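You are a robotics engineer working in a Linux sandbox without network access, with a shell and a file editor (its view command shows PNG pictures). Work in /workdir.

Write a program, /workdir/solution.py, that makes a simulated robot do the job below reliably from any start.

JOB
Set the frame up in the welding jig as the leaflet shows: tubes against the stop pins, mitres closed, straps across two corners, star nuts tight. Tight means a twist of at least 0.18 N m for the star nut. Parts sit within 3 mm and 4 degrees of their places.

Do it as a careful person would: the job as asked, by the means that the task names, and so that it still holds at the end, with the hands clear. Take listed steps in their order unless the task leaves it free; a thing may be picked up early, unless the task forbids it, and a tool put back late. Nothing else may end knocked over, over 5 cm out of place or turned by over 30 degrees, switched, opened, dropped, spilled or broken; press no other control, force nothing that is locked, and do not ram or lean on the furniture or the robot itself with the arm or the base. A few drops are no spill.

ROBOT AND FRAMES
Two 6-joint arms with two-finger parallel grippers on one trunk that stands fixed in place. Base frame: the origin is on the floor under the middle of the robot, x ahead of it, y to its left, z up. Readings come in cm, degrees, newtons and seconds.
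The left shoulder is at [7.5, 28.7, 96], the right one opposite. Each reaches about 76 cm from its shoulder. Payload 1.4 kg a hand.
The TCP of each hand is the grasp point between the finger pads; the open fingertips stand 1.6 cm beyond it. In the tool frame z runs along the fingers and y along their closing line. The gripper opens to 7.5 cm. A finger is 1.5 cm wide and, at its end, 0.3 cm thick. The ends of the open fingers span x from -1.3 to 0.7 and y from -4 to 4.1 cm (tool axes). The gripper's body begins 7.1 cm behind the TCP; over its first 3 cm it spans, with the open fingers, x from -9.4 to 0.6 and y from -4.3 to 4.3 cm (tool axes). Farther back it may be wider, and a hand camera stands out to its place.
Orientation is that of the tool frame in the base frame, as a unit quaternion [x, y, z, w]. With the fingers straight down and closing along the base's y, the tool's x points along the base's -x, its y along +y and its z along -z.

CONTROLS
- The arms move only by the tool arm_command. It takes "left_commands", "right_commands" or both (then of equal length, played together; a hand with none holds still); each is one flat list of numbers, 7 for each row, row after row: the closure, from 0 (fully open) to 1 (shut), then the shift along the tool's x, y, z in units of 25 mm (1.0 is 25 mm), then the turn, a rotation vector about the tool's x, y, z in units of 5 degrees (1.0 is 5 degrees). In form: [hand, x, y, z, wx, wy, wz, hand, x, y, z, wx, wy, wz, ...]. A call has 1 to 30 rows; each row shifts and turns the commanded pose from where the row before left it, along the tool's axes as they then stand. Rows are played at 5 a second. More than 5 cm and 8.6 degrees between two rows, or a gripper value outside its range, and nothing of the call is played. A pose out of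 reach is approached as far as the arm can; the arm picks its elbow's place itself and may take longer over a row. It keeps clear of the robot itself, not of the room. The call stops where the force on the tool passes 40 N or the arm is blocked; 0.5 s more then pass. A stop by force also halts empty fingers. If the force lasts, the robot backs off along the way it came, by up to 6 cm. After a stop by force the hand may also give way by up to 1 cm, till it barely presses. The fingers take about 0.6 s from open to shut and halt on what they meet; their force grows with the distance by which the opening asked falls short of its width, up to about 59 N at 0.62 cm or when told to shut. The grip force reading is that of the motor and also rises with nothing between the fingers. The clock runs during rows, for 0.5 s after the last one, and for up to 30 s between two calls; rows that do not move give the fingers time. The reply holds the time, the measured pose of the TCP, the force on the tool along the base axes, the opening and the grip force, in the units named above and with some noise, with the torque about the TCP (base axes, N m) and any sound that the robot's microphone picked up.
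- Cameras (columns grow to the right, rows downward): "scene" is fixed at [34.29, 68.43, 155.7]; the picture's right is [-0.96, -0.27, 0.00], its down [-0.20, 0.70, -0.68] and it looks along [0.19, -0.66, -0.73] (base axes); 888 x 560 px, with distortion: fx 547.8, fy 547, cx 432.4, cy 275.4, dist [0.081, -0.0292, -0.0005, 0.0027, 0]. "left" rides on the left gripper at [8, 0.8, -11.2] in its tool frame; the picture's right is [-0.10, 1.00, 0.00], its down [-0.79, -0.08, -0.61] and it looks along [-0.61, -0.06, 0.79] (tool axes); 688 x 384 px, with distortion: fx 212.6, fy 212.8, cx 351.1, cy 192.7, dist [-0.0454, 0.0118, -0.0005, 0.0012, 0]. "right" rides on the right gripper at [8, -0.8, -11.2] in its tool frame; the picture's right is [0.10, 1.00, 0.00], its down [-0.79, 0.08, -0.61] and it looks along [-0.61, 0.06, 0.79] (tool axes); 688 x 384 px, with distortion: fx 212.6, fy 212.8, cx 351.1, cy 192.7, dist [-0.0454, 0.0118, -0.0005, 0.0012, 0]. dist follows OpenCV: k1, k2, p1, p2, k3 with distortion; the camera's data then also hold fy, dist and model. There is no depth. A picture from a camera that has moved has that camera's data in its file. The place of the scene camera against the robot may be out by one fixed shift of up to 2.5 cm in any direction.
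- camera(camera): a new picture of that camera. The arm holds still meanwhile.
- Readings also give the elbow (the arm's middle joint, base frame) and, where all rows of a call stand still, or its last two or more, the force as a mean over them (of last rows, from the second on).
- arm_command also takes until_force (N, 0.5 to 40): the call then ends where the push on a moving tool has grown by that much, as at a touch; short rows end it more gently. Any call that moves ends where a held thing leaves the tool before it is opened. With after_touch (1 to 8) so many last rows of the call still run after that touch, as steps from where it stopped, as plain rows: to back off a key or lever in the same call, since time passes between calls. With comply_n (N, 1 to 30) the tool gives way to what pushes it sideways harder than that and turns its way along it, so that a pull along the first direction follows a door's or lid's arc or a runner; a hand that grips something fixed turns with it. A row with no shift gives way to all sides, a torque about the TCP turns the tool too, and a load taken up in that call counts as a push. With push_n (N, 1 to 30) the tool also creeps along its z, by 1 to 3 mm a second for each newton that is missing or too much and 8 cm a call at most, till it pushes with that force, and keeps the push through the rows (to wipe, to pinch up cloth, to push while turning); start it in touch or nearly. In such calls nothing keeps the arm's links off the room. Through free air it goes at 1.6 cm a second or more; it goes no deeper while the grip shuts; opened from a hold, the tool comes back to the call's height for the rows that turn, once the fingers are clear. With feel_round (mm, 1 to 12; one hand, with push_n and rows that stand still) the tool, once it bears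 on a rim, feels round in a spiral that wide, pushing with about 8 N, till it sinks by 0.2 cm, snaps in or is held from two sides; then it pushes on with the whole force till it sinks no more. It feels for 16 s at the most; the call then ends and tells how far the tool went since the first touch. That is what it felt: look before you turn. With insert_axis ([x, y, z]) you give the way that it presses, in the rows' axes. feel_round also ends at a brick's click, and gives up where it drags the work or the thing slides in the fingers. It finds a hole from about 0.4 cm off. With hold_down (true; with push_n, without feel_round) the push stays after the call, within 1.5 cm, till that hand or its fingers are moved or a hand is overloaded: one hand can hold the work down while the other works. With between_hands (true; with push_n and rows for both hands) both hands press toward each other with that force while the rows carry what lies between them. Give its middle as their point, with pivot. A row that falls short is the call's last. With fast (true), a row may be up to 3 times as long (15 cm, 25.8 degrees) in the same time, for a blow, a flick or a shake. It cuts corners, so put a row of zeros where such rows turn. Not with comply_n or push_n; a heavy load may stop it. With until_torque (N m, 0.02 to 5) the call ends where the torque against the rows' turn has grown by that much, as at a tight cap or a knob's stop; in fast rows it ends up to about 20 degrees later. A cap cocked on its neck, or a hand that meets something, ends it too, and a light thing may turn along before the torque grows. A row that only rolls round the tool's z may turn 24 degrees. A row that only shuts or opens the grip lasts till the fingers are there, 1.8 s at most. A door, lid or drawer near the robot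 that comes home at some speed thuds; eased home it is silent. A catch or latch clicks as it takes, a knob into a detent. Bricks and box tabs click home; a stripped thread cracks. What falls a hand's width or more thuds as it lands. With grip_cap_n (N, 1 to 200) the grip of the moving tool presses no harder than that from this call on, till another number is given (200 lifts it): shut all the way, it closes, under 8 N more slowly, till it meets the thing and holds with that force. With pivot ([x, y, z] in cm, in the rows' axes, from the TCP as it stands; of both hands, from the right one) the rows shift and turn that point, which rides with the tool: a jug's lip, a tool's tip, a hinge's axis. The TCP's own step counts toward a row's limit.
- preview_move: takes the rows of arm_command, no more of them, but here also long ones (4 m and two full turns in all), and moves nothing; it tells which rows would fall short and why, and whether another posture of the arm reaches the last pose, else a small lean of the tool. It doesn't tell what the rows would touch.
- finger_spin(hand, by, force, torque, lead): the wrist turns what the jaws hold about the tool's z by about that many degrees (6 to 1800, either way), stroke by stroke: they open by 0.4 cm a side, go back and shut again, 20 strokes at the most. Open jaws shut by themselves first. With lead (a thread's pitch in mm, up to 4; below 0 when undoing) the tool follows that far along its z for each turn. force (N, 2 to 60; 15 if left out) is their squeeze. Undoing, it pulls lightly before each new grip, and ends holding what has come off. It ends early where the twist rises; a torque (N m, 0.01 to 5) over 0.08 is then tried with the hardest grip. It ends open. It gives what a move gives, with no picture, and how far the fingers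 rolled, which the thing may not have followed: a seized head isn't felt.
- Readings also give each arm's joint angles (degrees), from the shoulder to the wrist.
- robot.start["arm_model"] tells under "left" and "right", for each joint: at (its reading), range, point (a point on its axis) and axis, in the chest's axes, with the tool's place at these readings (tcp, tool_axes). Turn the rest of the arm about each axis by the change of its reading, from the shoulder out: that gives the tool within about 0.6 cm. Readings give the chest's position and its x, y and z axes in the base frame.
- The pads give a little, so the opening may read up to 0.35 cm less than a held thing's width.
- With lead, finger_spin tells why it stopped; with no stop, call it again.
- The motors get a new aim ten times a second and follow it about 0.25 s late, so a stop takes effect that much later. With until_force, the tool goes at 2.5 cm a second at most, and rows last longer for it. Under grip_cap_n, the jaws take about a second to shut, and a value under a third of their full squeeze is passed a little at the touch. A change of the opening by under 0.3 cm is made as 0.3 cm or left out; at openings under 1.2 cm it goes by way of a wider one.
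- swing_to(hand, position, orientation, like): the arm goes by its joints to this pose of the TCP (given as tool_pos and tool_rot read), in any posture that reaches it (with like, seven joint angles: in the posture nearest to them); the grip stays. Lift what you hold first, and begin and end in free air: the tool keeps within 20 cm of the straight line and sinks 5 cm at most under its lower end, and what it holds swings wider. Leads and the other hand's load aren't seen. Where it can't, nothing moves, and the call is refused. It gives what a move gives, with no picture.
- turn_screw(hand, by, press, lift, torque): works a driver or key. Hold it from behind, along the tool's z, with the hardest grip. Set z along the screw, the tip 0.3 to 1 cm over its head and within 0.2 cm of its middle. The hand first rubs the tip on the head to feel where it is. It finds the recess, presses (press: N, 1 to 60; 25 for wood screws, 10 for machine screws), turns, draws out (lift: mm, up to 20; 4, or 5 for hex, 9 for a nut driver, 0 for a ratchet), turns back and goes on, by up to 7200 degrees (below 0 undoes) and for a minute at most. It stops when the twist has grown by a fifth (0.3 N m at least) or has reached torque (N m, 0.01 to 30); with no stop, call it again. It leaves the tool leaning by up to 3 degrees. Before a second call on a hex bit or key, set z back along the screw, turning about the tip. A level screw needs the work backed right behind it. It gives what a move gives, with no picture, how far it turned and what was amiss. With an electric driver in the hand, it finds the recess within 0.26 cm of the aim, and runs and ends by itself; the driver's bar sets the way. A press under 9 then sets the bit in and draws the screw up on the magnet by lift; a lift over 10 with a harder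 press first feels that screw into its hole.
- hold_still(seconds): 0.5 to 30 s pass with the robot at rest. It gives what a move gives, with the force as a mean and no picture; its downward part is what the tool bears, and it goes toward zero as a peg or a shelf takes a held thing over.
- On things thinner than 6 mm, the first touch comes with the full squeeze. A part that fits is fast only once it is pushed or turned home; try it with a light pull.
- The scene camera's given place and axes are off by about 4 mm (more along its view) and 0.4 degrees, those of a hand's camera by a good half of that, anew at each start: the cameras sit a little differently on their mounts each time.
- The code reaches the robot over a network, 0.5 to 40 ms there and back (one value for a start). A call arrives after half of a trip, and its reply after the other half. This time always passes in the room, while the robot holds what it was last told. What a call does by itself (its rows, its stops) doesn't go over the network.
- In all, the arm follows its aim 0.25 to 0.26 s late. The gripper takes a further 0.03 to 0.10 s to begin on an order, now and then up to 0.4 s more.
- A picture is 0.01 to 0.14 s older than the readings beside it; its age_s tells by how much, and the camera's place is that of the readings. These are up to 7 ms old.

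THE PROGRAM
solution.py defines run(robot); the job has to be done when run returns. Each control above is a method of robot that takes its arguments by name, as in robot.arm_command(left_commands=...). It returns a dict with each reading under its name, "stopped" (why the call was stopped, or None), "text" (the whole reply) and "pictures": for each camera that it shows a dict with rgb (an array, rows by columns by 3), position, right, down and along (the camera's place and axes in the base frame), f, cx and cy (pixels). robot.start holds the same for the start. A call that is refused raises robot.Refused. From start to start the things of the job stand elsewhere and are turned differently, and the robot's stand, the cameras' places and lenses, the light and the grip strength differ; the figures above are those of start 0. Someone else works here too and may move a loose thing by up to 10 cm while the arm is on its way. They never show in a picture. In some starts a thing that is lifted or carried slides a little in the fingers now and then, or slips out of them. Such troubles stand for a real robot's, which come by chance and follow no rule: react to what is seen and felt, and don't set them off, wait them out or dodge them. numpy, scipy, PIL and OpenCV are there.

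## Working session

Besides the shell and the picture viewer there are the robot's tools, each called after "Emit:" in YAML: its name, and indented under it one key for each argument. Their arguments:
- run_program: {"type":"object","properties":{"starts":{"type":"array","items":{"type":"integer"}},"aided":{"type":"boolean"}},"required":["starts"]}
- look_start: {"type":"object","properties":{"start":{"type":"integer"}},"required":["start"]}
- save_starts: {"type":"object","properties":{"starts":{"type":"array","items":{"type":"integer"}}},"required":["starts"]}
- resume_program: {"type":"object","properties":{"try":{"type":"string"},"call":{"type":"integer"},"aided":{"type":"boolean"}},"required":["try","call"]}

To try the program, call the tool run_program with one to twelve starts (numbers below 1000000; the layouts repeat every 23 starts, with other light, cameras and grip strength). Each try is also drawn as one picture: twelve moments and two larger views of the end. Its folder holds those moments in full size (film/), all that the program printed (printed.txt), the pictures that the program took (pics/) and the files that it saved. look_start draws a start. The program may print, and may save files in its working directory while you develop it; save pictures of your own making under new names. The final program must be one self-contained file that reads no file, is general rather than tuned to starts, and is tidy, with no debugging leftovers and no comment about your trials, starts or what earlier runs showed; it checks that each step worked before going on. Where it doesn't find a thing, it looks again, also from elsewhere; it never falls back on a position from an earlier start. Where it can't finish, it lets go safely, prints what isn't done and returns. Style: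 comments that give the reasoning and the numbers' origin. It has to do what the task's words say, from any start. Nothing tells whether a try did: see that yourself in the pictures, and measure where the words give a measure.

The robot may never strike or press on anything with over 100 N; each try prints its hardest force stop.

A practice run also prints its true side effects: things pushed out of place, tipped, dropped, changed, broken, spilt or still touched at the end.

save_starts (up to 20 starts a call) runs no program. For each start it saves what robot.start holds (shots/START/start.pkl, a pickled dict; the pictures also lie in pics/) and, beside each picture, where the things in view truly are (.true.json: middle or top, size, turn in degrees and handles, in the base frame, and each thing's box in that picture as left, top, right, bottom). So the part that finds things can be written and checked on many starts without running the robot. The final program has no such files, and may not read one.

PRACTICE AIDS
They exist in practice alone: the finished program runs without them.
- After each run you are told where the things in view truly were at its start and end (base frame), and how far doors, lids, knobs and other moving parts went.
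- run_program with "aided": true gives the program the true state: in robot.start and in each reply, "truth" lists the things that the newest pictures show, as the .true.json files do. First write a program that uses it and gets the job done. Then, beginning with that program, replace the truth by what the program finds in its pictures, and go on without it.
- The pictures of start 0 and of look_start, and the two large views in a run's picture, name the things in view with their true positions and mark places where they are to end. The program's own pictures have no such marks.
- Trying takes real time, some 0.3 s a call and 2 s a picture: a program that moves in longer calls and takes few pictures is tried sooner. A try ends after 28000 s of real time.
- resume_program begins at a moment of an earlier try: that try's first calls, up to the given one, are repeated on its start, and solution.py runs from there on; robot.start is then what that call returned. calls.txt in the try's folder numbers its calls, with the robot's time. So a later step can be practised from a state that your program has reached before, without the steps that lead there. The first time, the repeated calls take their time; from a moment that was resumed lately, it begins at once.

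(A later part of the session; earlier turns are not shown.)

```bash
cd /workdir && ls -la . src dev && wc -l src/*.py && cat dev/build.sh && cat src/00_head.py src/10_parts.py src/15_hand.py
```

```text
.:
total 108
drwxr-xr-x  9 agent agent  4096 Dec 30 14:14 .
drwxr-xr-x 22 root  root   4096 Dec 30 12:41 ..
drwxr-xr-x  2 agent agent  4096 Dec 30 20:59 __pycache__
drwxr-xr-x  2 agent agent  4096 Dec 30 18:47 dev
drwxr-xr-x  2 agent agent  4096 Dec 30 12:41 pics
drwxr-xr-x 27 agent agent  4096 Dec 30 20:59 runs
drwxr-xr-x 42 agent agent  4096 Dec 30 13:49 shots
-rw-r--r--  1 agent agent 70597 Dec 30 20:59 solution.py
drwxr-xr-x  2 agent agent  4096 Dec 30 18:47 src
drwxr-xr-x  3 agent agent  4096 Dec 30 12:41 start0

dev:
total 504
drwxr-xr-x 2 agent agent  4096 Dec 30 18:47 .
drwxr-xr-x 9 agent agent  4096 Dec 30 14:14 ..
-rw-r--r-- 1 agent agent  1317 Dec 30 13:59 a1.py
-rw-r--r-- 1 agent agent  1832 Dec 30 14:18 a10.py
-rw-r--r-- 1 agent agent  1306 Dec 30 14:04 a2.py
-rw-r--r-- 1 agent agent   961 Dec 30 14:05 a3.py
-rw-r--r-- 1 agent agent  1772 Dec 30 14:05 a4.py
-rw-r--r-- 1 agent agent   873 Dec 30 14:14 a5.py
-rw-r--r-- 1 agent agent   318 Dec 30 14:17 a6.py
-rw-r--r-- 1 agent agent   827 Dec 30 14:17 a7.py
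-rw-r--r-- 1 agent agent  1161 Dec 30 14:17 a8.py
-rw-r--r-- 1 agent agent   720 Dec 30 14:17 a9.py
-rw-r--r-- 1 agent agent   915 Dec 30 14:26 b1.py
-rw-r--r-- 1 agent agent   304 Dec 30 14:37 b2.py
-rw-r--r-- 1 agent agent   778 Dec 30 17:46 b3.py
-rw-r--r-- 1 agent agent  1026 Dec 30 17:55 b4.py
-rw-r--r-- 1 agent agent  1860 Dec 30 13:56 base0.py
-rwxr-xr-x 1 agent agent   264 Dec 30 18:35 build.sh
-rw-r--r-- 1 agent agent  4289 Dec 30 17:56 c1.py
-rw-r--r-- 1 agent agent  1208 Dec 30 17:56 c2.py
-rw-r--r-- 1 agent agent  1153 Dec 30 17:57 c3.py
-rw-r--r-- 1 agent agent  1440 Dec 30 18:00 c4.py
-rw-r--r-- 1 agent agent 55301 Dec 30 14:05 cal0.pkl
-rw-r--r-- 1 agent agent 55301 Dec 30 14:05 cal23.pkl
-rw-r--r-- 1 agent agent  1907 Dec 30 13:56 e1.py
-rw-r--r-- 1 agent agent  2218 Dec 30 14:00 e2.py
-rw-r--r-- 1 agent agent  1388 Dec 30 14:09 e3.py
-rw-r--r-- 1 agent agent  3730 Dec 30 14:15 e4.py
-rw-r--r-- 1 agent agent  3522 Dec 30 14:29 e5.py
-rw-r--r-- 1 agent agent  1274 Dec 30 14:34 e6.py
-rw-r--r-- 1 agent agent  1409 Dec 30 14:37 e7.py
-rw-r--r-- 1 agent agent  1728 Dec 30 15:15 e8.py
-rw-r--r-- 1 agent agent  2652 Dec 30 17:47 e9.py
-rw-r--r-- 1 agent agent   389 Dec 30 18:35 f1.py
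-rw-r--r-- 1 agent agent   956 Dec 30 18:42 f2.py
-rw-r--r-- 1 agent agent  2296 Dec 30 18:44 g1.py
-rw-r--r-- 1 agent agent  1062 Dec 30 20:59 g2.py
-rw-r--r-- 1 agent agent  2046 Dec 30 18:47 h.py
-rw-r--r-- 1 agent agent   930 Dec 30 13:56 kin0.py
-rw-r--r-- 1 agent agent 91313 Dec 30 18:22 layouts.pkl
-rw-r--r-- 1 agent agent 47390 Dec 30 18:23 layouts2.pkl
-rw-r--r-- 1 agent agent 65978 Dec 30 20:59 lib.py
-rw-r--r-- 1 agent agent  3740 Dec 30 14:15 m.py
-rw-r--r-- 1 agent agent  1287 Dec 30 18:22 p0.py
-rw-r--r-- 1 agent agent   915 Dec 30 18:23 p1.py
-rw-r--r-- 1 agent agent  2937 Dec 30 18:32 p2.py
-rw-r--r-- 1 agent agent  1706 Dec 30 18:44 show.py
-rw-r--r-- 1 agent agent  1511 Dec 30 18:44 spy.py
-rw-r--r-- 1 agent agent  4220 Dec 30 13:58 v0.py

src:
total 88
drwxr-xr-x 2 agent agent  4096 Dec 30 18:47 .
drwxr-xr-x 9 agent agent  4096 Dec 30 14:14 ..
-rw-r--r-- 1 agent agent  3300 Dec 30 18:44 00_head.py
-rw-r--r-- 1 agent agent  5693 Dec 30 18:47 10_parts.py
-rw-r--r-- 1 agent agent  2539 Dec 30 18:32 15_hand.py
-rw-r--r-- 1 agent agent 11396 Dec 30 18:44 20_view.py
-rw-r--r-- 1 agent agent  9102 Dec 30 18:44 25_find.py
-rw-r--r-- 1 agent agent 15006 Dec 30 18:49 30_arm.py
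-rw-r--r-- 1 agent agent  8510 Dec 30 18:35 40_plan.py
-rw-r--r-- 1 agent agent  7605 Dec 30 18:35 50_bench.py
-rw-r--r-- 1 agent agent  2827 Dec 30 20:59 60_hands.py
  109 src/00_head.py
  111 src/10_parts.py
   52 src/15_hand.py
  223 src/20_view.py
  176 src/25_find.py
  261 src/30_arm.py
  169 src/40_plan.py
  157 src/50_bench.py
   58 src/60_hands.py
 1316 total
#!/bin/bash
# build.sh [main-file]: library + spy + given main (or the real one)
cd /workdir
if [ -n "$1" ]; then cat src/[0-8]*.py dev/spy.py "$@" > solution.py; else cat src/*.py > solution.py; fi
cat src/[0-8]*.py > dev/lib.py
python3 -m py_compile solution.py
"""Sets a mitred frame up in the welding jig: pins, tubes, straps, star nuts.

Lengths are in cm and angles in degrees.  All places are given in the jig's frame: its
origin is on the table under the plate's middle, x points away from the yellow edge,
y to the left and z up.  The plate's grid of holes is the yardstick: every picture of a
hand camera that shows it corrects that arm's model.
"""
import cv2
import numpy as np
from scipy import ndimage
from scipy.linalg import block_diag
from scipy.spatial import ConvexHull
from scipy.spatial.transform import Rotation

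DEG = np.pi / 180
UP = np.array([0.0, 0.0, 1.0])


class Trouble(Exception):
    """A step did not go as planned; the caller looks again and tries anew."""


# ---------------------------------------------------------------- poses

def turn(axis, angle):
    """Rotation matrices about the x, y or z axis (0, 1, 2), for any array of angles."""
    c, s = np.cos(np.multiply(angle, DEG)), np.sin(np.multiply(angle, DEG))
    i, j = (axis + 1) % 3, (axis + 2) % 3
    R = np.zeros(np.shape(angle) + (3, 3))
    R[..., axis, axis], R[..., i, i], R[..., j, j], R[..., i, j], R[..., j, i] = 1, c, c, -s, s
    return R


def pose(R=np.eye(3), p=(0, 0, 0)):
    T = np.zeros(np.broadcast_shapes(np.shape(R)[:-2], np.shape(p)[:-1]) + (4, 4))
    T[..., :3, :3], T[..., :3, 3], T[..., 3, 3] = R, p, 1
    return T


def inverse(T):
    return np.linalg.inv(T)


def apply(T, points):
    """Points carried by a pose; for an array of poses, all the points by each."""
    shift = T[:3, 3] if T.ndim == 2 else T[..., None, :3, 3]
    return np.asarray(points) @ np.swapaxes(T[..., :3, :3], -1, -2) + shift


def shifted(T, shift):
    T = T.copy()
    T[..., :3, 3] += shift
    return T


def nudged(T, step):
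    """T shifted by step[:3] and turned about its own origin by the rotation vector step[3:]."""
    R = cv2.Rodrigues(np.asarray(step[3:], float) * DEG)[0]
    return pose(R @ T[:3, :3], T[:3, 3] + step[:3])


def gap(A, B):
    """The step that nudges A onto B."""
    spin = Rotation.from_matrix(B[:3, :3] @ A[:3, :3].T).as_rotvec(degrees=True)
    return np.r_[B[:3, 3] - A[:3, 3], spin]


def norm(v):
    return np.linalg.norm(v, axis=-1)


def unit(v):
    return v / np.maximum(norm(v), 1e-9)[..., None]


def heading(v):
    return np.degrees(np.arctan2(v[1], v[0]))


def wrap(angle, period=360):
    return (angle + period / 2) % period - period / 2


def flat(x, y, z, yaw=0.0):
    return pose(turn(2, yaw), (x, y, z))


def circle(count):
    """Unit vectors evenly round the z axis."""
    return turn(2, np.arange(count) * 360 / count)[:, :, 0]


def pointing(yaw, lean=0.0, toward=0.0):
    """Fingers down, turned by yaw, then their tips swung out by lean toward a heading."""
    return turn(2, toward) @ turn(1, -lean) @ turn(2, yaw - toward) @ turn(1, 180)


def eased(count):
    """Shares of a way, the last being 1, in steps that are half as long at both ends."""
    share = np.arange(1, count + 1) / count
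    return 0.5 * share + 0.5 * share ** 2 * (3 - 2 * share)


def slopes(function, count, step=1e-3):
    """A function's value at zero and its Jacobian there."""
    value = function(np.zeros(count))
    return value, np.stack([(function(e) - value) / step for e in np.eye(count) * step], -1)




# ---------------------------------------------------------------- the jig and its parts

def at_height(outline, z):
    return np.c_[outline, np.full(len(outline), z)]


def planes_round(corners):
    """The faces of the corners' convex hull, as rows of outward normal and offset."""
    return np.unique(ConvexHull(corners).equations.round(4), axis=0)


def rounded(length, width, radius):
    arcs = circle(16)[:, :2].reshape(4, 4, 2)
    arcs = np.concatenate([arcs, np.roll(arcs, -1, 0)[:, :1]], 1)
    middles = np.array([(1, 1), (-1, 1), (-1, -1), (1, -1)]) * (length / 2 - radius, width / 2 - radius)
    return (middles[:, None] + radius * arcs).reshape(-1, 2)


def mitred(length):
    """A tube from above, its long side toward +y."""
    return [(length / 2, 1), (-length / 2, 1), (2 - length / 2, -1), (length / 2 - 2, -1)]


class Prism:
    """An outline in x and y (anticlockwise), drawn out from the height low to high."""

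    def __init__(self, corners, low, high):
        corners = np.array(corners, float)[:, :2]
        # Long sides are cut into pieces of 0.5 cm at most: one look at the picture for each.
        self.outline = np.vstack([np.linspace(a, b, int(norm(b - a) / 0.5) + 1, endpoint=False)
                                  for a, b in zip(corners, np.roll(corners, -1, 0))])
        self.low, self.high = low, high
        self.corners = np.vstack([at_height(corners, low), at_height(corners, high)])
        self.points = np.vstack([at_height(self.outline, low), at_height(self.outline, high)])
        self.planes = planes_round(self.corners)
        after = np.roll(self.outline, -1, 0)
        along = at_height(unit(after - self.outline), 0)
        self.rim = np.stack([at_height((self.outline + after) / 2, high), np.cross(along, UP), along])

    def edges(self, eye):
        """All pieces of edge that face the eye, like rim as (points, outward, along)."""
        middle, normal, along = self.rim
        front, found = ((eye - middle) * normal).sum(1) > 0, []
        for z, way in ((self.high, 1), (self.low, -1)):
            if (eye[2] - z) * way > 0:
                found.append(np.stack([at_height(middle[:, :2], z), normal, along]))
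            else:
                found.append(np.stack([at_height(middle[:, :2], z), way * UP + 0 * normal, along])[:, front])
        for z in np.arange(self.low + 0.25, self.high - 0.2, 0.25):
            found.append(np.stack([at_height(self.outline, z), normal + np.roll(normal, 1, 0),
                                   UP + 0 * normal])[:, front != np.roll(front, 1)])
        return np.concatenate(found, 1)

    def blocks(self, eye, points):
        """Which of the points the prism hides from the eye; its outer 0.5 mm do not count."""
        a = self.planes[:, :3] @ eye + self.planes[:, 3] + 0.05
        b = points @ self.planes[:, :3].T + self.planes[:, 3] + 0.05
        share = a / np.where(a == b, 1e-9, a - b)
        return np.where(a > b, share, 0).max(1, initial=0) < np.where(a > b, 1, share).min(1, initial=1)


class Kind:
    """A sort of thing: its prisms (the first has its colour), and circles on its top."""

    def __init__(self, name, count, tint, prisms, circles=(), period=360):
        self.name, self.count, self.tint, self.prisms, self.period = name, count, tint, prisms, period
        self.top, self.bottom = prisms[0].high, min(prism.low for prism in prisms)
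        self.points, self.bore = np.vstack([prism.points for prism in prisms]), max(circles, default=0)
        self.circles = np.concatenate([np.zeros((3, 0, 3))] + [
            np.stack([circle(12) * radius + self.top * UP, circle(12), np.cross(UP, circle(12))])
            for radius in circles], 1)


class Part:
    def __init__(self, kind, T):
        self.kind, self.T = kind, T

    @property
    def place(self):
        return self.T[:3, 3]

    def hides(self, eye, points):
        back = inverse(self.T)
        return np.any([prism.blocks(apply(back, eye), apply(back, points)) for prism in self.kind.prisms], 0)


# All sizes were measured in the hand cameras' pictures, against the holes' pitch of 5 cm.
TABLE_HEIGHT = 74.0
BENCH = np.array([(25.0, -52.0), (78.0, 76.0)])     # base frame; at the right another bench adjoins
PLATE_TOP, PLATE_HALF, HOLE_RADIUS = 2.6, (10.0, 15.0), 0.8
STUDS = np.array([(-2.5, 7.5), (2.5, -7.5)])
HOLES = np.array([(x, y, PLATE_TOP) for x in np.arange(-7.5, 8, 5) for y in np.arange(-12.5, 13, 5)
                  if norm(STUDS - (x, y)).min() > 1])
STUD_TOP = PLATE_TOP + 4.7
STAR = circle(36) * (1.67 + 0.22 * np.cos(np.arange(36) * 60 * DEG))[:, None]

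PIN = Kind("stop pin", 4, "red", [Prism(circle(24) * 1.24, -1.2, 1.2), Prism(circle(16) * 0.78, -3.2, -1.2)],
           period=15)
LONG = Kind("long tube", 2, "grey", [Prism(mitred(22.35), -1, 1)])
SHORT = Kind("short tube", 2, "grey", [Prism(mitred(12.35), -1, 1)])
STRAP = Kind("strap", 2, "yellow", [Prism(rounded(9.75, 2.15, 0.87), -0.5, 0.5)], [0.48], 180)
NUT = Kind("star nut", 2, "grey", [Prism(STAR, -0.05, 1.05), Prism(circle(12) * 0.9, -1.05, -0.05)], [0.38, 0.66], 60)
HOLDER = Kind("pin holder", 1, "green", [Prism(rounded(20.8, 5.6, 0.6), -1.2, 1.2)], period=180)
PLATE = Kind("plate", 1, "grey", [Prism(rounded(2 * PLATE_HALF[0], 2 * PLATE_HALF[1], 0.3), 0, PLATE_TOP)])
STUD = Kind("stud", 2, "grey", [Prism(circle(8) * 0.42, PLATE_TOP + 1.3, STUD_TOP),
                                Prism(circle(6) * 0.8, PLATE_TOP, PLATE_TOP + 1.3)])
STUD.points = np.vstack([at_height(circle(8)[:, :2] * 0.42, z) for z in np.arange(STUD_TOP, PLATE_TOP, -0.8)]
                        + [STUD.prisms[1].points])
JIG = [Part(PLATE, pose())] + [Part(STUD, flat(*stud, 0)) for stud in STUDS]


# ---------------------------------------------------------------- the hand's shape

FULL_OPENING, FINGERTIP = 7.5, 1.6
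# A finger as the hand's camera shows it, from tip to root, in the tool's frame: the height
# z, where its back edge lies in x, and its thickness.  Its front edge stays at x = 0.6.
FINGER = np.array([(1.6, -0.44, 0.30), (0, -1.83, 0.52), (-2, -3.08, 1.09), (-4, -6.0, 1.97),
                   (-5.3, -9.3, 2.45), (-6.6, -9.3, 2.75)])
FINGER_FRONT = 0.6


def box(*spans):
    return np.array(np.meshgrid(*spans)).reshape(3, -1).T


def hand_solids(opening):
    """The corners of the convex pieces that the fingers and the gripper's body consist of."""
    sections = [box((back, FINGER_FRONT), (opening / 2, opening / 2 + thick), z) for z, back, thick in FINGER]
    pieces = [np.vstack(sections[:3]), np.vstack(sections[2:])]
    return pieces + [piece * (1, -1, 1) for piece in pieces] + [box((-9.4, 0.7), (-4.6, 4.6), (-6.6, -20))]


def finger_points(opening):
    """Points over both fingers, the tips first, so close that no stud passes between them."""
    points = []
    for z in np.r_[FINGERTIP:-3:-0.4, -3.5:-7:-0.8]:
        back, thick = (np.interp(-z, -FINGER[:, 0], FINGER[:, k]) for k in (1, 2))
        across = np.linspace(back, FINGER_FRONT, int((FINGER_FRONT - back) / 1.1) + 2)
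        points.append(box(across, np.outer((1, -1), (opening / 2, opening / 2 + thick)).ravel(), z))
    return np.vstack(points)


# The gripper's body and the camera's cube of 3 cm, each with some mm to spare.
BODY_POINTS = np.vstack([box(np.linspace(-10, 1.2, 11), np.linspace(-5, 5, 9), -6.3),
                         box((-10, 1.2), np.linspace(-5, 5, 9), (-8, -10)),
                         box(np.linspace(6, 10.4, 5), np.linspace(-2.6, 2.6, 5), (-9.6, -11.8, -14))])


def hand_points(opening):
    return np.vstack([finger_points(opening), BODY_POINTS])


def finger_outline(opening):
    """The fingers' edges that the camera sees against the room: (points, outward, along)."""
    z, back, thick = FINGER[::-1].T
    front_z, back_z = np.linspace(1.1, -5, 22), np.linspace(1.3, -2, 14)
    front = np.c_[np.full(22, FINGER_FRONT), opening / 2 + np.interp(front_z, z, thick), front_z]
    rear = np.c_[np.interp(back_z, z, back), np.full(14, opening / 2), back_z]
    edges = np.array([np.r_[front, rear], np.repeat([(0, 1, 0), (0, -1, 0)], (22, 14), 0),
                      unit(np.r_[np.gradient(front, axis=0), np.gradient(rear, axis=0)])])
    return np.concatenate([edges, edges * (1, -1, 1)], 1)
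```

```bash
cd /workdir && cat src/20_view.py src/25_find.py
```

```text
# ---------------------------------------------------------------- pictures

class View:
    """A picture with its lens and its camera's pose T (axes: right, down, along)."""

    def __init__(self, picture):
        self.K = np.array([[picture["f"], 0, picture["cx"]], [0, picture["fy"], picture["cy"]], [0, 0, 1]])
        self.dist = np.array(picture["dist"], float)
        axes = np.array([picture["right"], picture["down"], picture["along"]]).T
        self.T = pose(Rotation.from_matrix(axes).as_matrix(), picture["position"])
        self.rgb = cv2.GaussianBlur(picture["rgb"].astype(np.float32), (0, 0), 0.7)
        self.grey = self.rgb.mean(-1)
        self.free = np.ones(self.grey.shape, np.float32)     # 0 where the hand itself shows

    def project(self, points, T=None):
        T = self.T if T is None else T
        c = (points - T[:3, 3]) @ T[:3, :3]
        depth = np.maximum(c[..., 2], 1e-3)
        # The lens formula folds back far outside the picture, so such points are held off.
        x, y = np.clip(c[..., 0] / depth, -2.5, 2.5), np.clip(c[..., 1] / depth, -2.5, 2.5)
        k1, k2, p1, p2, k3 = self.dist
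        r = x * x + y * y
        gain = 1 + r * (k1 + r * (k2 + r * k3))
        u = x * gain + 2 * p1 * x * y + p2 * (r + 2 * x * x)
        v = y * gain + 2 * p2 * x * y + p1 * (r + 2 * y * y)
        return np.stack([self.K[0, 0] * u + self.K[0, 2], self.K[1, 1] * v + self.K[1, 2]], -1)

    def rays(self, pixels):
        n = cv2.undistortPointsIter(np.array(pixels, float).reshape(-1, 1, 2), self.K, self.dist,
                                    None, None, (cv2.TERM_CRITERIA_COUNT, 20, 0)).reshape(-1, 2)
        return unit(np.c_[n, np.ones(len(n))] @ self.T[:3, :3].T)

    def ground(self, pixels, z):
        """Where the pixels' rays meet the level z."""
        d = self.rays(pixels)
        return self.T[:3, 3] + d * ((z - self.T[2, 3]) / np.minimum(d[:, 2], -1e-3))[:, None]

    @staticmethod
    def sample(image, pixels):
        """The image between its pixels; 0 outside."""
        if not pixels.size:
            return np.zeros(pixels.shape[:-1] + image.shape[2:])
        uv = pixels.astype(np.float32).reshape(-1, pixels.shape[-2], 2)
        out = cv2.remap(image, uv[..., 0], uv[..., 1], cv2.INTER_LINEAR)
        return out.reshape(pixels.shape[:-1] + image.shape[2:])

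    def paint(self, image, solids, T, margin):
        """Blanks an image where convex solids show, and so many pixels round them."""
        for corners in solids:
            outline = cv2.convexHull(np.rint(self.project(corners, T)).astype(np.int32))
            cv2.fillConvexPoly(image, outline, 0)
            cv2.polylines(image, [outline], True, 0, 2 * margin)

    def sees(self, points):
        return self.sample(self.free, self.project(points)) > 0.99

    def doubt_at(self, point):
        """The covariance with which the error of the camera's pose displaces a point."""
        lever = np.c_[np.eye(3), np.cross(np.eye(3), point - self.T[:3, 3]).T * DEG]
        return lever @ self.doubt @ lever.T + 0.02 ** 2 * np.eye(3)


def grid(middle, reach, z, step):
    """A field of points at the level z, for looking at a picture as if from above."""
    x, y = np.meshgrid(*(m + np.arange(-r, r + 1e-6, step) for m, r in zip(middle, np.broadcast_to(reach, 2))),
                       indexing="ij")
    return np.stack([x, y, np.full_like(x, z)], -1)


def find_edges(view, image, points, outward, along, reach, T=None):
    """Seeks, across each piece of outline, the steepest rise of the image toward the outside.

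    Returns the pixels found, the outline's normals in the picture and the rise per pixel.
    """
    uv = view.project(points, T)
    tangent = unit(view.project(points + 0.01 * along, T) - uv)
    normal = tangent[:, ::-1] * (1, -1)
    normal *= np.sign(((view.project(points + 0.01 * outward, T) - uv) * normal).sum(1))[:, None]
    steps = np.arange(-reach - 1.5, reach + 1.51, 0.5)
    line = uv[:, None] + steps[:, None] * normal[:, None]
    profile = sum(view.sample(image, line + side * tangent[:, None]) for side in (-0.7, 0, 0.7)) / 3
    rise = 2 * ndimage.gaussian_filter1d(profile, 1.2, axis=1, order=1, mode="nearest")
    if rise.ndim == 3:                      # colour: a change either way counts
        rise = norm(rise)
    clear = ndimage.minimum_filter1d(view.sample(view.free, line), 7, axis=1, mode="nearest") > 0.99
    peak = (rise[:, 1:-1] > rise[:, :-2]) & (rise[:, 1:-1] >= rise[:, 2:]) & clear[:, 1:-1]
    merit = peak * rise[:, 1:-1] * np.exp(-0.5 * (steps[1:-1] / reach) ** 2)
    i, k = np.arange(len(uv)), merit.argmax(1) + 1
    a, b, c = rise[i, k - 1], rise[i, k], rise[i, k + 1]
    offset = steps[k] + 0.25 * np.clip((a - c) / np.minimum(a - 2 * b + c, -1e-9), -2, 2)
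    return uv + offset[:, None] * normal, normal, np.where(merit.max(1) > 0, b, 0)


def robust_step(misses, jacobian, weights, prior, drift, scale):
    """Least squares that discounts misses beyond scale pixels.

    prior is the information on the unknowns beforehand, drift how far they have left their
    prior mean.  Returns the step, the information that the misses add and their weights.
    """
    step = np.zeros(jacobian.shape[1])
    for _ in range(6):
        w = weights / (1 + ((misses + jacobian @ step) / scale) ** 2) ** 1.5
        info = (jacobian * w[:, None]).T @ jacobian
        step = -np.linalg.solve(info + prior, jacobian.T @ (w * misses) + prior @ drift)
    return step, info, w


# ---------------------------------------------------------------- seeing the plate

def dark_spots(view, middle, reach, z):
    """Places at the level z that are darker than a ring round them, as the holes are."""
    points = grid(middle, reach, z, 0.2)
    uv = view.project(points)
    shade = cv2.GaussianBlur(np.log(view.sample(view.grey, uv) + 6), (0, 0), 1.7)
    ring = np.stack([np.roll(shade, tuple(d), (0, 1)) for d in np.rint(circle(8)[:, :2] * 7).astype(int)])
    depth = (np.sort(ring, 0)[1] - shade) * (ndimage.minimum_filter(view.sample(view.free, uv), 9) > 0.99)
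    peaks = (depth == ndimage.maximum_filter(depth, 11)) & (depth > 0.2)
    return points[peaks], uv[peaks]


def lay_grid(spots, yaws, scales, reach):
    """The best ways to lay the plate's holes on the spots: (score, yaw, scale, middle)."""
    low = spots[:, :2].min(0) - 40
    field = np.ones(np.ceil((spots[:, :2].max(0) + 40 - low) / 0.2).astype(int), np.uint8)
    field[tuple(np.rint((spots[:, :2] - low) / 0.2).astype(int).T)] = 0
    field = np.exp(-(cv2.distanceTransform(field, cv2.DIST_L2, 5) * 0.2 / 0.9) ** 2)
    ways = []
    for yaw in yaws:
        for scale in scales:
            holes = (HOLES @ turn(2, yaw).T)[:, :2] * scale
            middles = (spots[:, None, :2] - holes).reshape(-1, 2)
            middles = middles[norm(middles) < reach]
            if len(middles):
                cells = np.rint((middles[:, None] + holes - low) / 0.2).astype(int)
                score = field[cells[..., 0], cells[..., 1]].sum(1)
                ways.append((score.max(), yaw, scale, middles[score.argmax()]))
    return sorted(ways, key=lambda way: -way[0])


def fit_spots(view, T, pixels, holes, prior):
    """Moves the camera pose T so that the holes fall on the pixels where they were seen."""
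    start = T
    for scale in (12, 4, 2):
        misses, J = slopes(lambda s: (view.project(holes, nudged(T, s)) - pixels).ravel(), 6)
        T = nudged(T, robust_step(misses, J, np.ones(len(misses)), prior, gap(start, T), scale)[0])
    return T


def fit_rims(view, T, holes, expected, prior):
    """Fits the camera pose T to the holes' rims: (pose, information, holes that agree)."""
    outward = np.tile(circle(16), (len(holes), 1))
    centres = np.repeat(holes, 16, 0)
    # Blur makes dark holes look smaller, so their radius is a seventh unknown.
    prior7, widen = np.diag(np.full(7, 1 / 0.04 ** 2)), 0.0
    prior7[:6, :6] = prior
    for reach in (3, 2, 1.5):
        rims = centres + (HOLE_RADIUS + widen) * outward
        found, normal, rise = find_edges(view, view.grey, rims, outward, np.cross(UP, outward), reach, T)
        misses, J = slopes(lambda s: ((view.project(rims + s[6] * outward, nudged(T, s[:6])) - found)
                                      * normal).sum(1), 7)
        step, info, w = robust_step(misses, J, np.clip(rise / 3 - 0.5, 0, 1), prior7,
                                    np.r_[gap(expected, T), widen], reach / 2.5)
        T, widen = nudged(T, step[:6]), widen + step[6]
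    info = info[:6, :6] - np.outer(info[:6, 6], info[6, :6]) / (info[6, 6] + prior7[6, 6])
    return T, info, w.reshape(-1, 16).mean(1) > 0.4


def yellow_edge(view, T):
    """How much yellower the plate's near edge is than its far edge, with the camera at T."""
    def yellowness(x):
        points = np.c_[np.full(15, x), np.linspace(-12, 12, 15), np.full(15, PLATE_TOP)]
        rgb = view.sample(view.rgb, view.project(points, T)) + 6
        return np.percentile(np.log(rgb[:, 1] / rgb[:, 2]), 70)
    return yellowness(0.3 - PLATE_HALF[0]) - yellowness(PLATE_HALF[0] - 0.6)


def search_plate(view):
    """The camera's pose over the plate, wherever on the bench that stands, or None.

    The view's own pose is the one that the robot reads, in the base frame.
    """
    z = TABLE_HEIGHT + PLATE_TOP
    spots, pixels = dark_spots(view, np.mean(BENCH, 0), np.ptp(BENCH, axis=0) / 2 + 5, z)
    if len(spots) < 12:
        return None
    # Readings that are 6 degrees out stretch the view from above by up to a tenth.
    loose = np.diag(1 / np.array([4.0, 4, 4, 6, 6, 6]) ** 2)
    best, most = None, 14           # a grid laid one step beside the true one explains fewer
    for _, yaw, scale, middle in lay_grid(spots, np.arange(-90, 90, 3), (0.9, 0.95, 1, 1.05, 1.1), 200)[:6]:
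        for half_turn in (0, 180):
            plate = flat(*middle, z - PLATE_TOP, yaw + half_turn)
            apart = norm(apply(plate, HOLES * (scale, scale, 1))[:, None] - spots)
            near = apart.min(1) < 1.3
            T = fit_spots(view, inverse(plate) @ view.T, pixels[apart.argmin(1)[near]], HOLES[near], loose)
            T, _, agree = fit_rims(view, T, HOLES, T, loose)
            if agree.sum() > most and yellow_edge(view, T) > 0.3:
                best, most = T, agree.sum()
    return best


def sight_plate(view, holes, spread):
    """Corrects view.T, whose covariance is spread, by the holes; returns the information won."""
    holes = holes[view.sees(holes)]
    # Holes that are seen flatter than 14 degrees are slits of two pixels or so.
    holes = holes[unit(view.T[:3, 3] - holes)[:, 2] > 0.25]
    if len(holes) < 3:
        return None
    prior, T = inverse(spread), view.T
    spots, pixels = dark_spots(view, (0, 0), 17, PLATE_TOP)
    ways = lay_grid(spots, (-3, -1.5, 0, 1.5, 3), (1,), 2.3) if len(spots) else []   # under half a pitch
    if ways and ways[0][0] > 2.5:
        apart = norm(apply(flat(*ways[0][3], 0, ways[0][1]), holes)[:, None] - spots)
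        near = apart.min(1) < 1.0
        if near.sum() >= 3:
            T = fit_spots(view, T, pixels[apart.argmin(1)[near]], holes[near], prior / 4)
    T, _, agree = fit_rims(view, T, holes, view.T, prior)
    if agree.sum() < 3:
        return None
    view.T, info, agree = fit_rims(view, T, holes[agree], view.T, prior)
    view.holes = int(agree.sum())
    return info




# ---------------------------------------------------------------- seeing the parts

def ramp(value, low, high):
    return np.clip((value - low) / (high - low), 0, 1)


def hues(rgb):
    """Log ratios red/green and green/blue, which light and shade hardly change."""
    return -np.diff(np.log(rgb + 8))


def wood_hue(view):
    """The hues of the bench round the plate: the reference that takes out a camera's colour cast."""
    points = grid((2, 0), (14, 30), 0, 1.0)
    points = points[(abs(points[..., :2]) > np.add(PLATE_HALF, 2)).any(-1) & view.sees(points)]
    return np.median(hues(view.sample(view.rgb, view.project(points))), 0)


def tint_maps(view, wood):
    """How red, yellow, green and grey each pixel is, from 0 to 1.

    The ramps lie about half way between the wood's hues and those of the parts in glare.
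    """
    warm, sunny = np.moveaxis(hues(cv2.GaussianBlur(view.rgb, (0, 0), 0.6)) - wood, -1, 0)
    red, green = ramp(warm, 0.22, 0.45), ramp(-warm, 0.28, 0.42)
    neither = (1 - red) * (1 - green)
    return {"red": red, "green": green, "grey": ramp(-sunny, 0.07, 0.17) * neither,
            "yellow": ramp(sunny - 0.6 * warm, 0.12, 0.24) * ramp(sunny, 0, 0.1) * neither}


def detail(eye, points):
    """Pixels to the cm on a level surface, in its foreshortened direction (the lens has f = 212)."""
    way = eye - points
    return 212 * np.maximum(way[..., 2], 0) / (way ** 2).sum(-1)


def in_sight(view, points, others):
    """Which points show in the picture, hidden neither by the hand nor by other things."""
    seen, eye = view.sees(points), view.T[:3, 3]
    for other in others:
        if seen.any() and norm(other.place - points.mean(0)) < 24:
            seen &= ~other.hides(eye, points)
    return seen


def outline_misses(view, part, others, reach):
    """Compares a part's edges with a picture: their misses in pixels, slopes and weights.

    Of flat things only the top face counts, as their sides mirror the bench.  An edge counts
    where the part's own colour lies just inside it.
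    """
    kind, camera = part.kind, inverse(part.T) @ view.T
    pieces = [prism.edges(camera[:3, 3]) for prism in kind.prisms] if kind is PIN else [kind.prisms[0].rim, kind.circles]
    points, outward, along = np.concatenate(pieces, 1)
    world = apply(part.T, points)
    seen = in_sight(view, world, others + [part] * (kind is PIN))
    if not seen.any():
        return np.zeros(0), np.zeros((0, 6)), np.zeros(0)
    coloured, world = (np.arange(len(points)) < pieces[0].shape[1])[seen], world[seen]
    found, normal, rise = find_edges(view, view.rgb, points[seen], outward[seen], along[seen], reach, camera)
    own = view.sample(view.tints[kind.tint], found - 2 * normal)
    weight = ramp(rise, 1.5, 5) * np.where(coloured, own, 1 - own if kind is PIN else 1)
    misses = ((view.project(world + 0.01 * np.eye(4, 3, -1)[:, None]) - found) * normal).sum(-1)
    slope = (misses[1:] - misses[0]).T / 0.01
    return misses[0], np.c_[slope, np.cross(world - part.place, slope) * DEG], weight


def freedom(shift, spin, axes=np.eye(3)):
    """The information of a prior with these spreads along and about three axes."""
    A = np.kron(np.eye(2), axes)
    return A @ np.diag(1 / np.r_[shift, spin] ** 2.0) @ A.T


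RESTING = freedom((1.5, 1.5, 0.03), (0.3, 0.3, 15))


def fit_part(views, part, others, prior=RESTING, reaches=(6, 4, 2.5, 2)):
    """The part, moved onto its edges in the pictures; each may show it displaced by its own doubt.

    Its fit is the share of the edges in sight that are found, its seen how many are in sight,
    and its apparent pose the one in the last picture.
    """
    T, offsets = part.T, np.zeros((len(views), 3))
    prior = block_diag(prior, *(inverse(view.doubt_at(part.place)) for view in views))
    for reach in reaches:
        misses, J, weights = zip(*(outline_misses(view, Part(part.kind, shifted(T, offset)), others, reach)
                                   for view, offset in zip(views, offsets)))
        step, _, agree = robust_step(np.concatenate(misses), np.c_[np.vstack(J), block_diag(*(j[:, :3] for j in J))],
                                     np.concatenate(weights), prior, np.r_[gap(part.T, T), offsets.ravel()], reach / 2)
        T, offsets = nudged(T, step[:6]), offsets + step[6:].reshape(-1, 3)
    fitted = Part(part.kind, T)
    fitted.seen, fitted.apparent = len(agree), shifted(T, offsets[-1])
    fitted.fit = agree.sum() / max(len(agree), 0.4 * len(part.kind.prisms[0].outline))
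    return fitted


def from_above(views, tint, points, others):
    """How much of a tint the pictures show at the points, the finer views counting more."""
    total, weights = 0, 1.0
    for view in views:
        uv = view.project(points)
        free = view.sample(view.free, uv)
        # A pixel's width and the doubt of the camera's pose both blur the place.
        blur = 1 / np.clip(detail(view.T[:3, 3], points), 0.01, 8) ** 2 + np.trace(view.doubt_at(points.mean((0, 1)))) / 3
        weight = free / blur
        shown = view.tints[tint].copy()
        for other in others:            # what is known already must not be found a second time
            if other.kind.tint == tint:
                view.paint(shown, [other.kind.prisms[0].corners], inverse(other.T) @ view.T, 1)
        total, weights = total + weight * view.sample(shown, uv), weights + weight
    return (total / weights).astype(np.float32)


def stencil(outline, step, bore=0.0):
    """A filter that gives the mean inside an outline less the mean in a band round it and in its bore."""
    half = int(norm(outline).max() / step) + 5
    inside = np.zeros((2 * half + 1,) * 2, np.uint8)
    cv2.fillPoly(inside, [np.rint((outline[:, ::-1] / step + half) * 16).astype(np.int32)], 1, shift=4)
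    band = cv2.dilate(inside, np.ones((5, 5), np.uint8)) - inside
    radii = norm(grid((0, 0), half, 0, 1)) * step
    inside = cv2.erode(inside, np.ones((3, 3), np.uint8)) * (radii >= 1.2 * bore)
    band = band + 5 * (radii < 0.8 * bore)
    return (inside / inside.sum() - band / band.sum()).astype(np.float32)


def peaks(score, least, count):
    """The cells of a map's highest local maxima."""
    cells = np.argwhere((score == ndimage.maximum_filter(score, 7)) & (score > least))
    return [tuple(cell) for cell in cells[np.argsort(-score[tuple(cells.T)])[:count]]]


def flat_guesses(views, kind, others, middle, reach, support):
    """Poses at which a flat thing's top face fits its colour in the view from above."""
    points = grid(middle, reach, support + kind.top - kind.bottom, 0.25)
    shown, yaws = from_above(views, kind.tint, points, others), np.arange(0, kind.period, 4)
    outline = at_height(kind.prisms[0].outline, 0)
    scores = np.array([cv2.filter2D(shown, -1, stencil((outline @ turn(2, yaw).T)[:, :2], 0.25, kind.bore),
                                    borderType=cv2.BORDER_CONSTANT) for yaw in yaws])
    return [(flat(*points[cell][:2], support - kind.bottom, yaws[scores[:, cell[0], cell[1]].argmax()] + flip), RESTING)
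            for cell in peaks(scores.max(0), 0.35, 3) for flip in ((0, 180) if kind.period == 360 else (0,))]


def pin_guesses(views, others, middle, reach):
    """Poses of a pin under the reddest places: standing, leaning, lying or on its head."""
    lying = [turn(2, yaw) @ turn(1, 90) for yaw in range(0, 360, 30)]
    leaning = [turn(2, yaw) @ turn(1, 30) for yaw in range(0, 360, 60)]
    disc, guesses = stencil(circle(16)[:, :2] * 1.2, 0.25).clip(-0.004), []
    # The head's height: on the bench, standing on its shank, in the holder, on or in the plate.
    for z, turns in ((1.24, lying + [turn(1, 180)]), (3.2, [np.eye(3)] + leaning), (3.6, [np.eye(3)]),
                     (PLATE_TOP + 1.2, lying + [np.eye(3)])):
        points = grid(middle, reach, z, 0.25)
        score = cv2.filter2D(from_above(views, "red", points, others), -1, disc)
        if z > PLATE_TOP + 1:
            score *= (abs(points[..., :2]) < PLATE_HALF).all(-1)
        for cell in peaks(score, 0.35, 2):
            for R in turns:
                guesses.append((pose(R, points[cell]), RESTING if R[2, 2] < 0.5 or R[2, 2] == 1 else
                                freedom((1.5, 1.5, 0.3), (10, 10, 1))))
    return guesses


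def seek(views, kind, others, middle, reach):
    """One more thing of a kind within reach of a middle, beside the others; or None."""
    guesses = (pin_guesses(views, others, middle, reach) if kind is PIN else
               flat_guesses(views, kind, others, middle, reach, 0))
    rough = []
    for T, prior in guesses:
        best = sorted((view for view in views if view.sees(T[None, :3, 3])[0]),
                      key=lambda view: -detail(view.T[:3, 3], T[:3, 3]))[:4]
        if best:
            rough.append((fit_part(best, Part(kind, T), others, prior, (6, 3)), best, prior))
    rough.sort(key=lambda entry: -entry[0].fit)
    fine = [fit_part(best, part, others, prior, (3, 2, 2)) for part, best, prior in rough[:4]]
    return max((part for part in fine if part.fit > 0.35), key=lambda part: part.fit, default=None)
```

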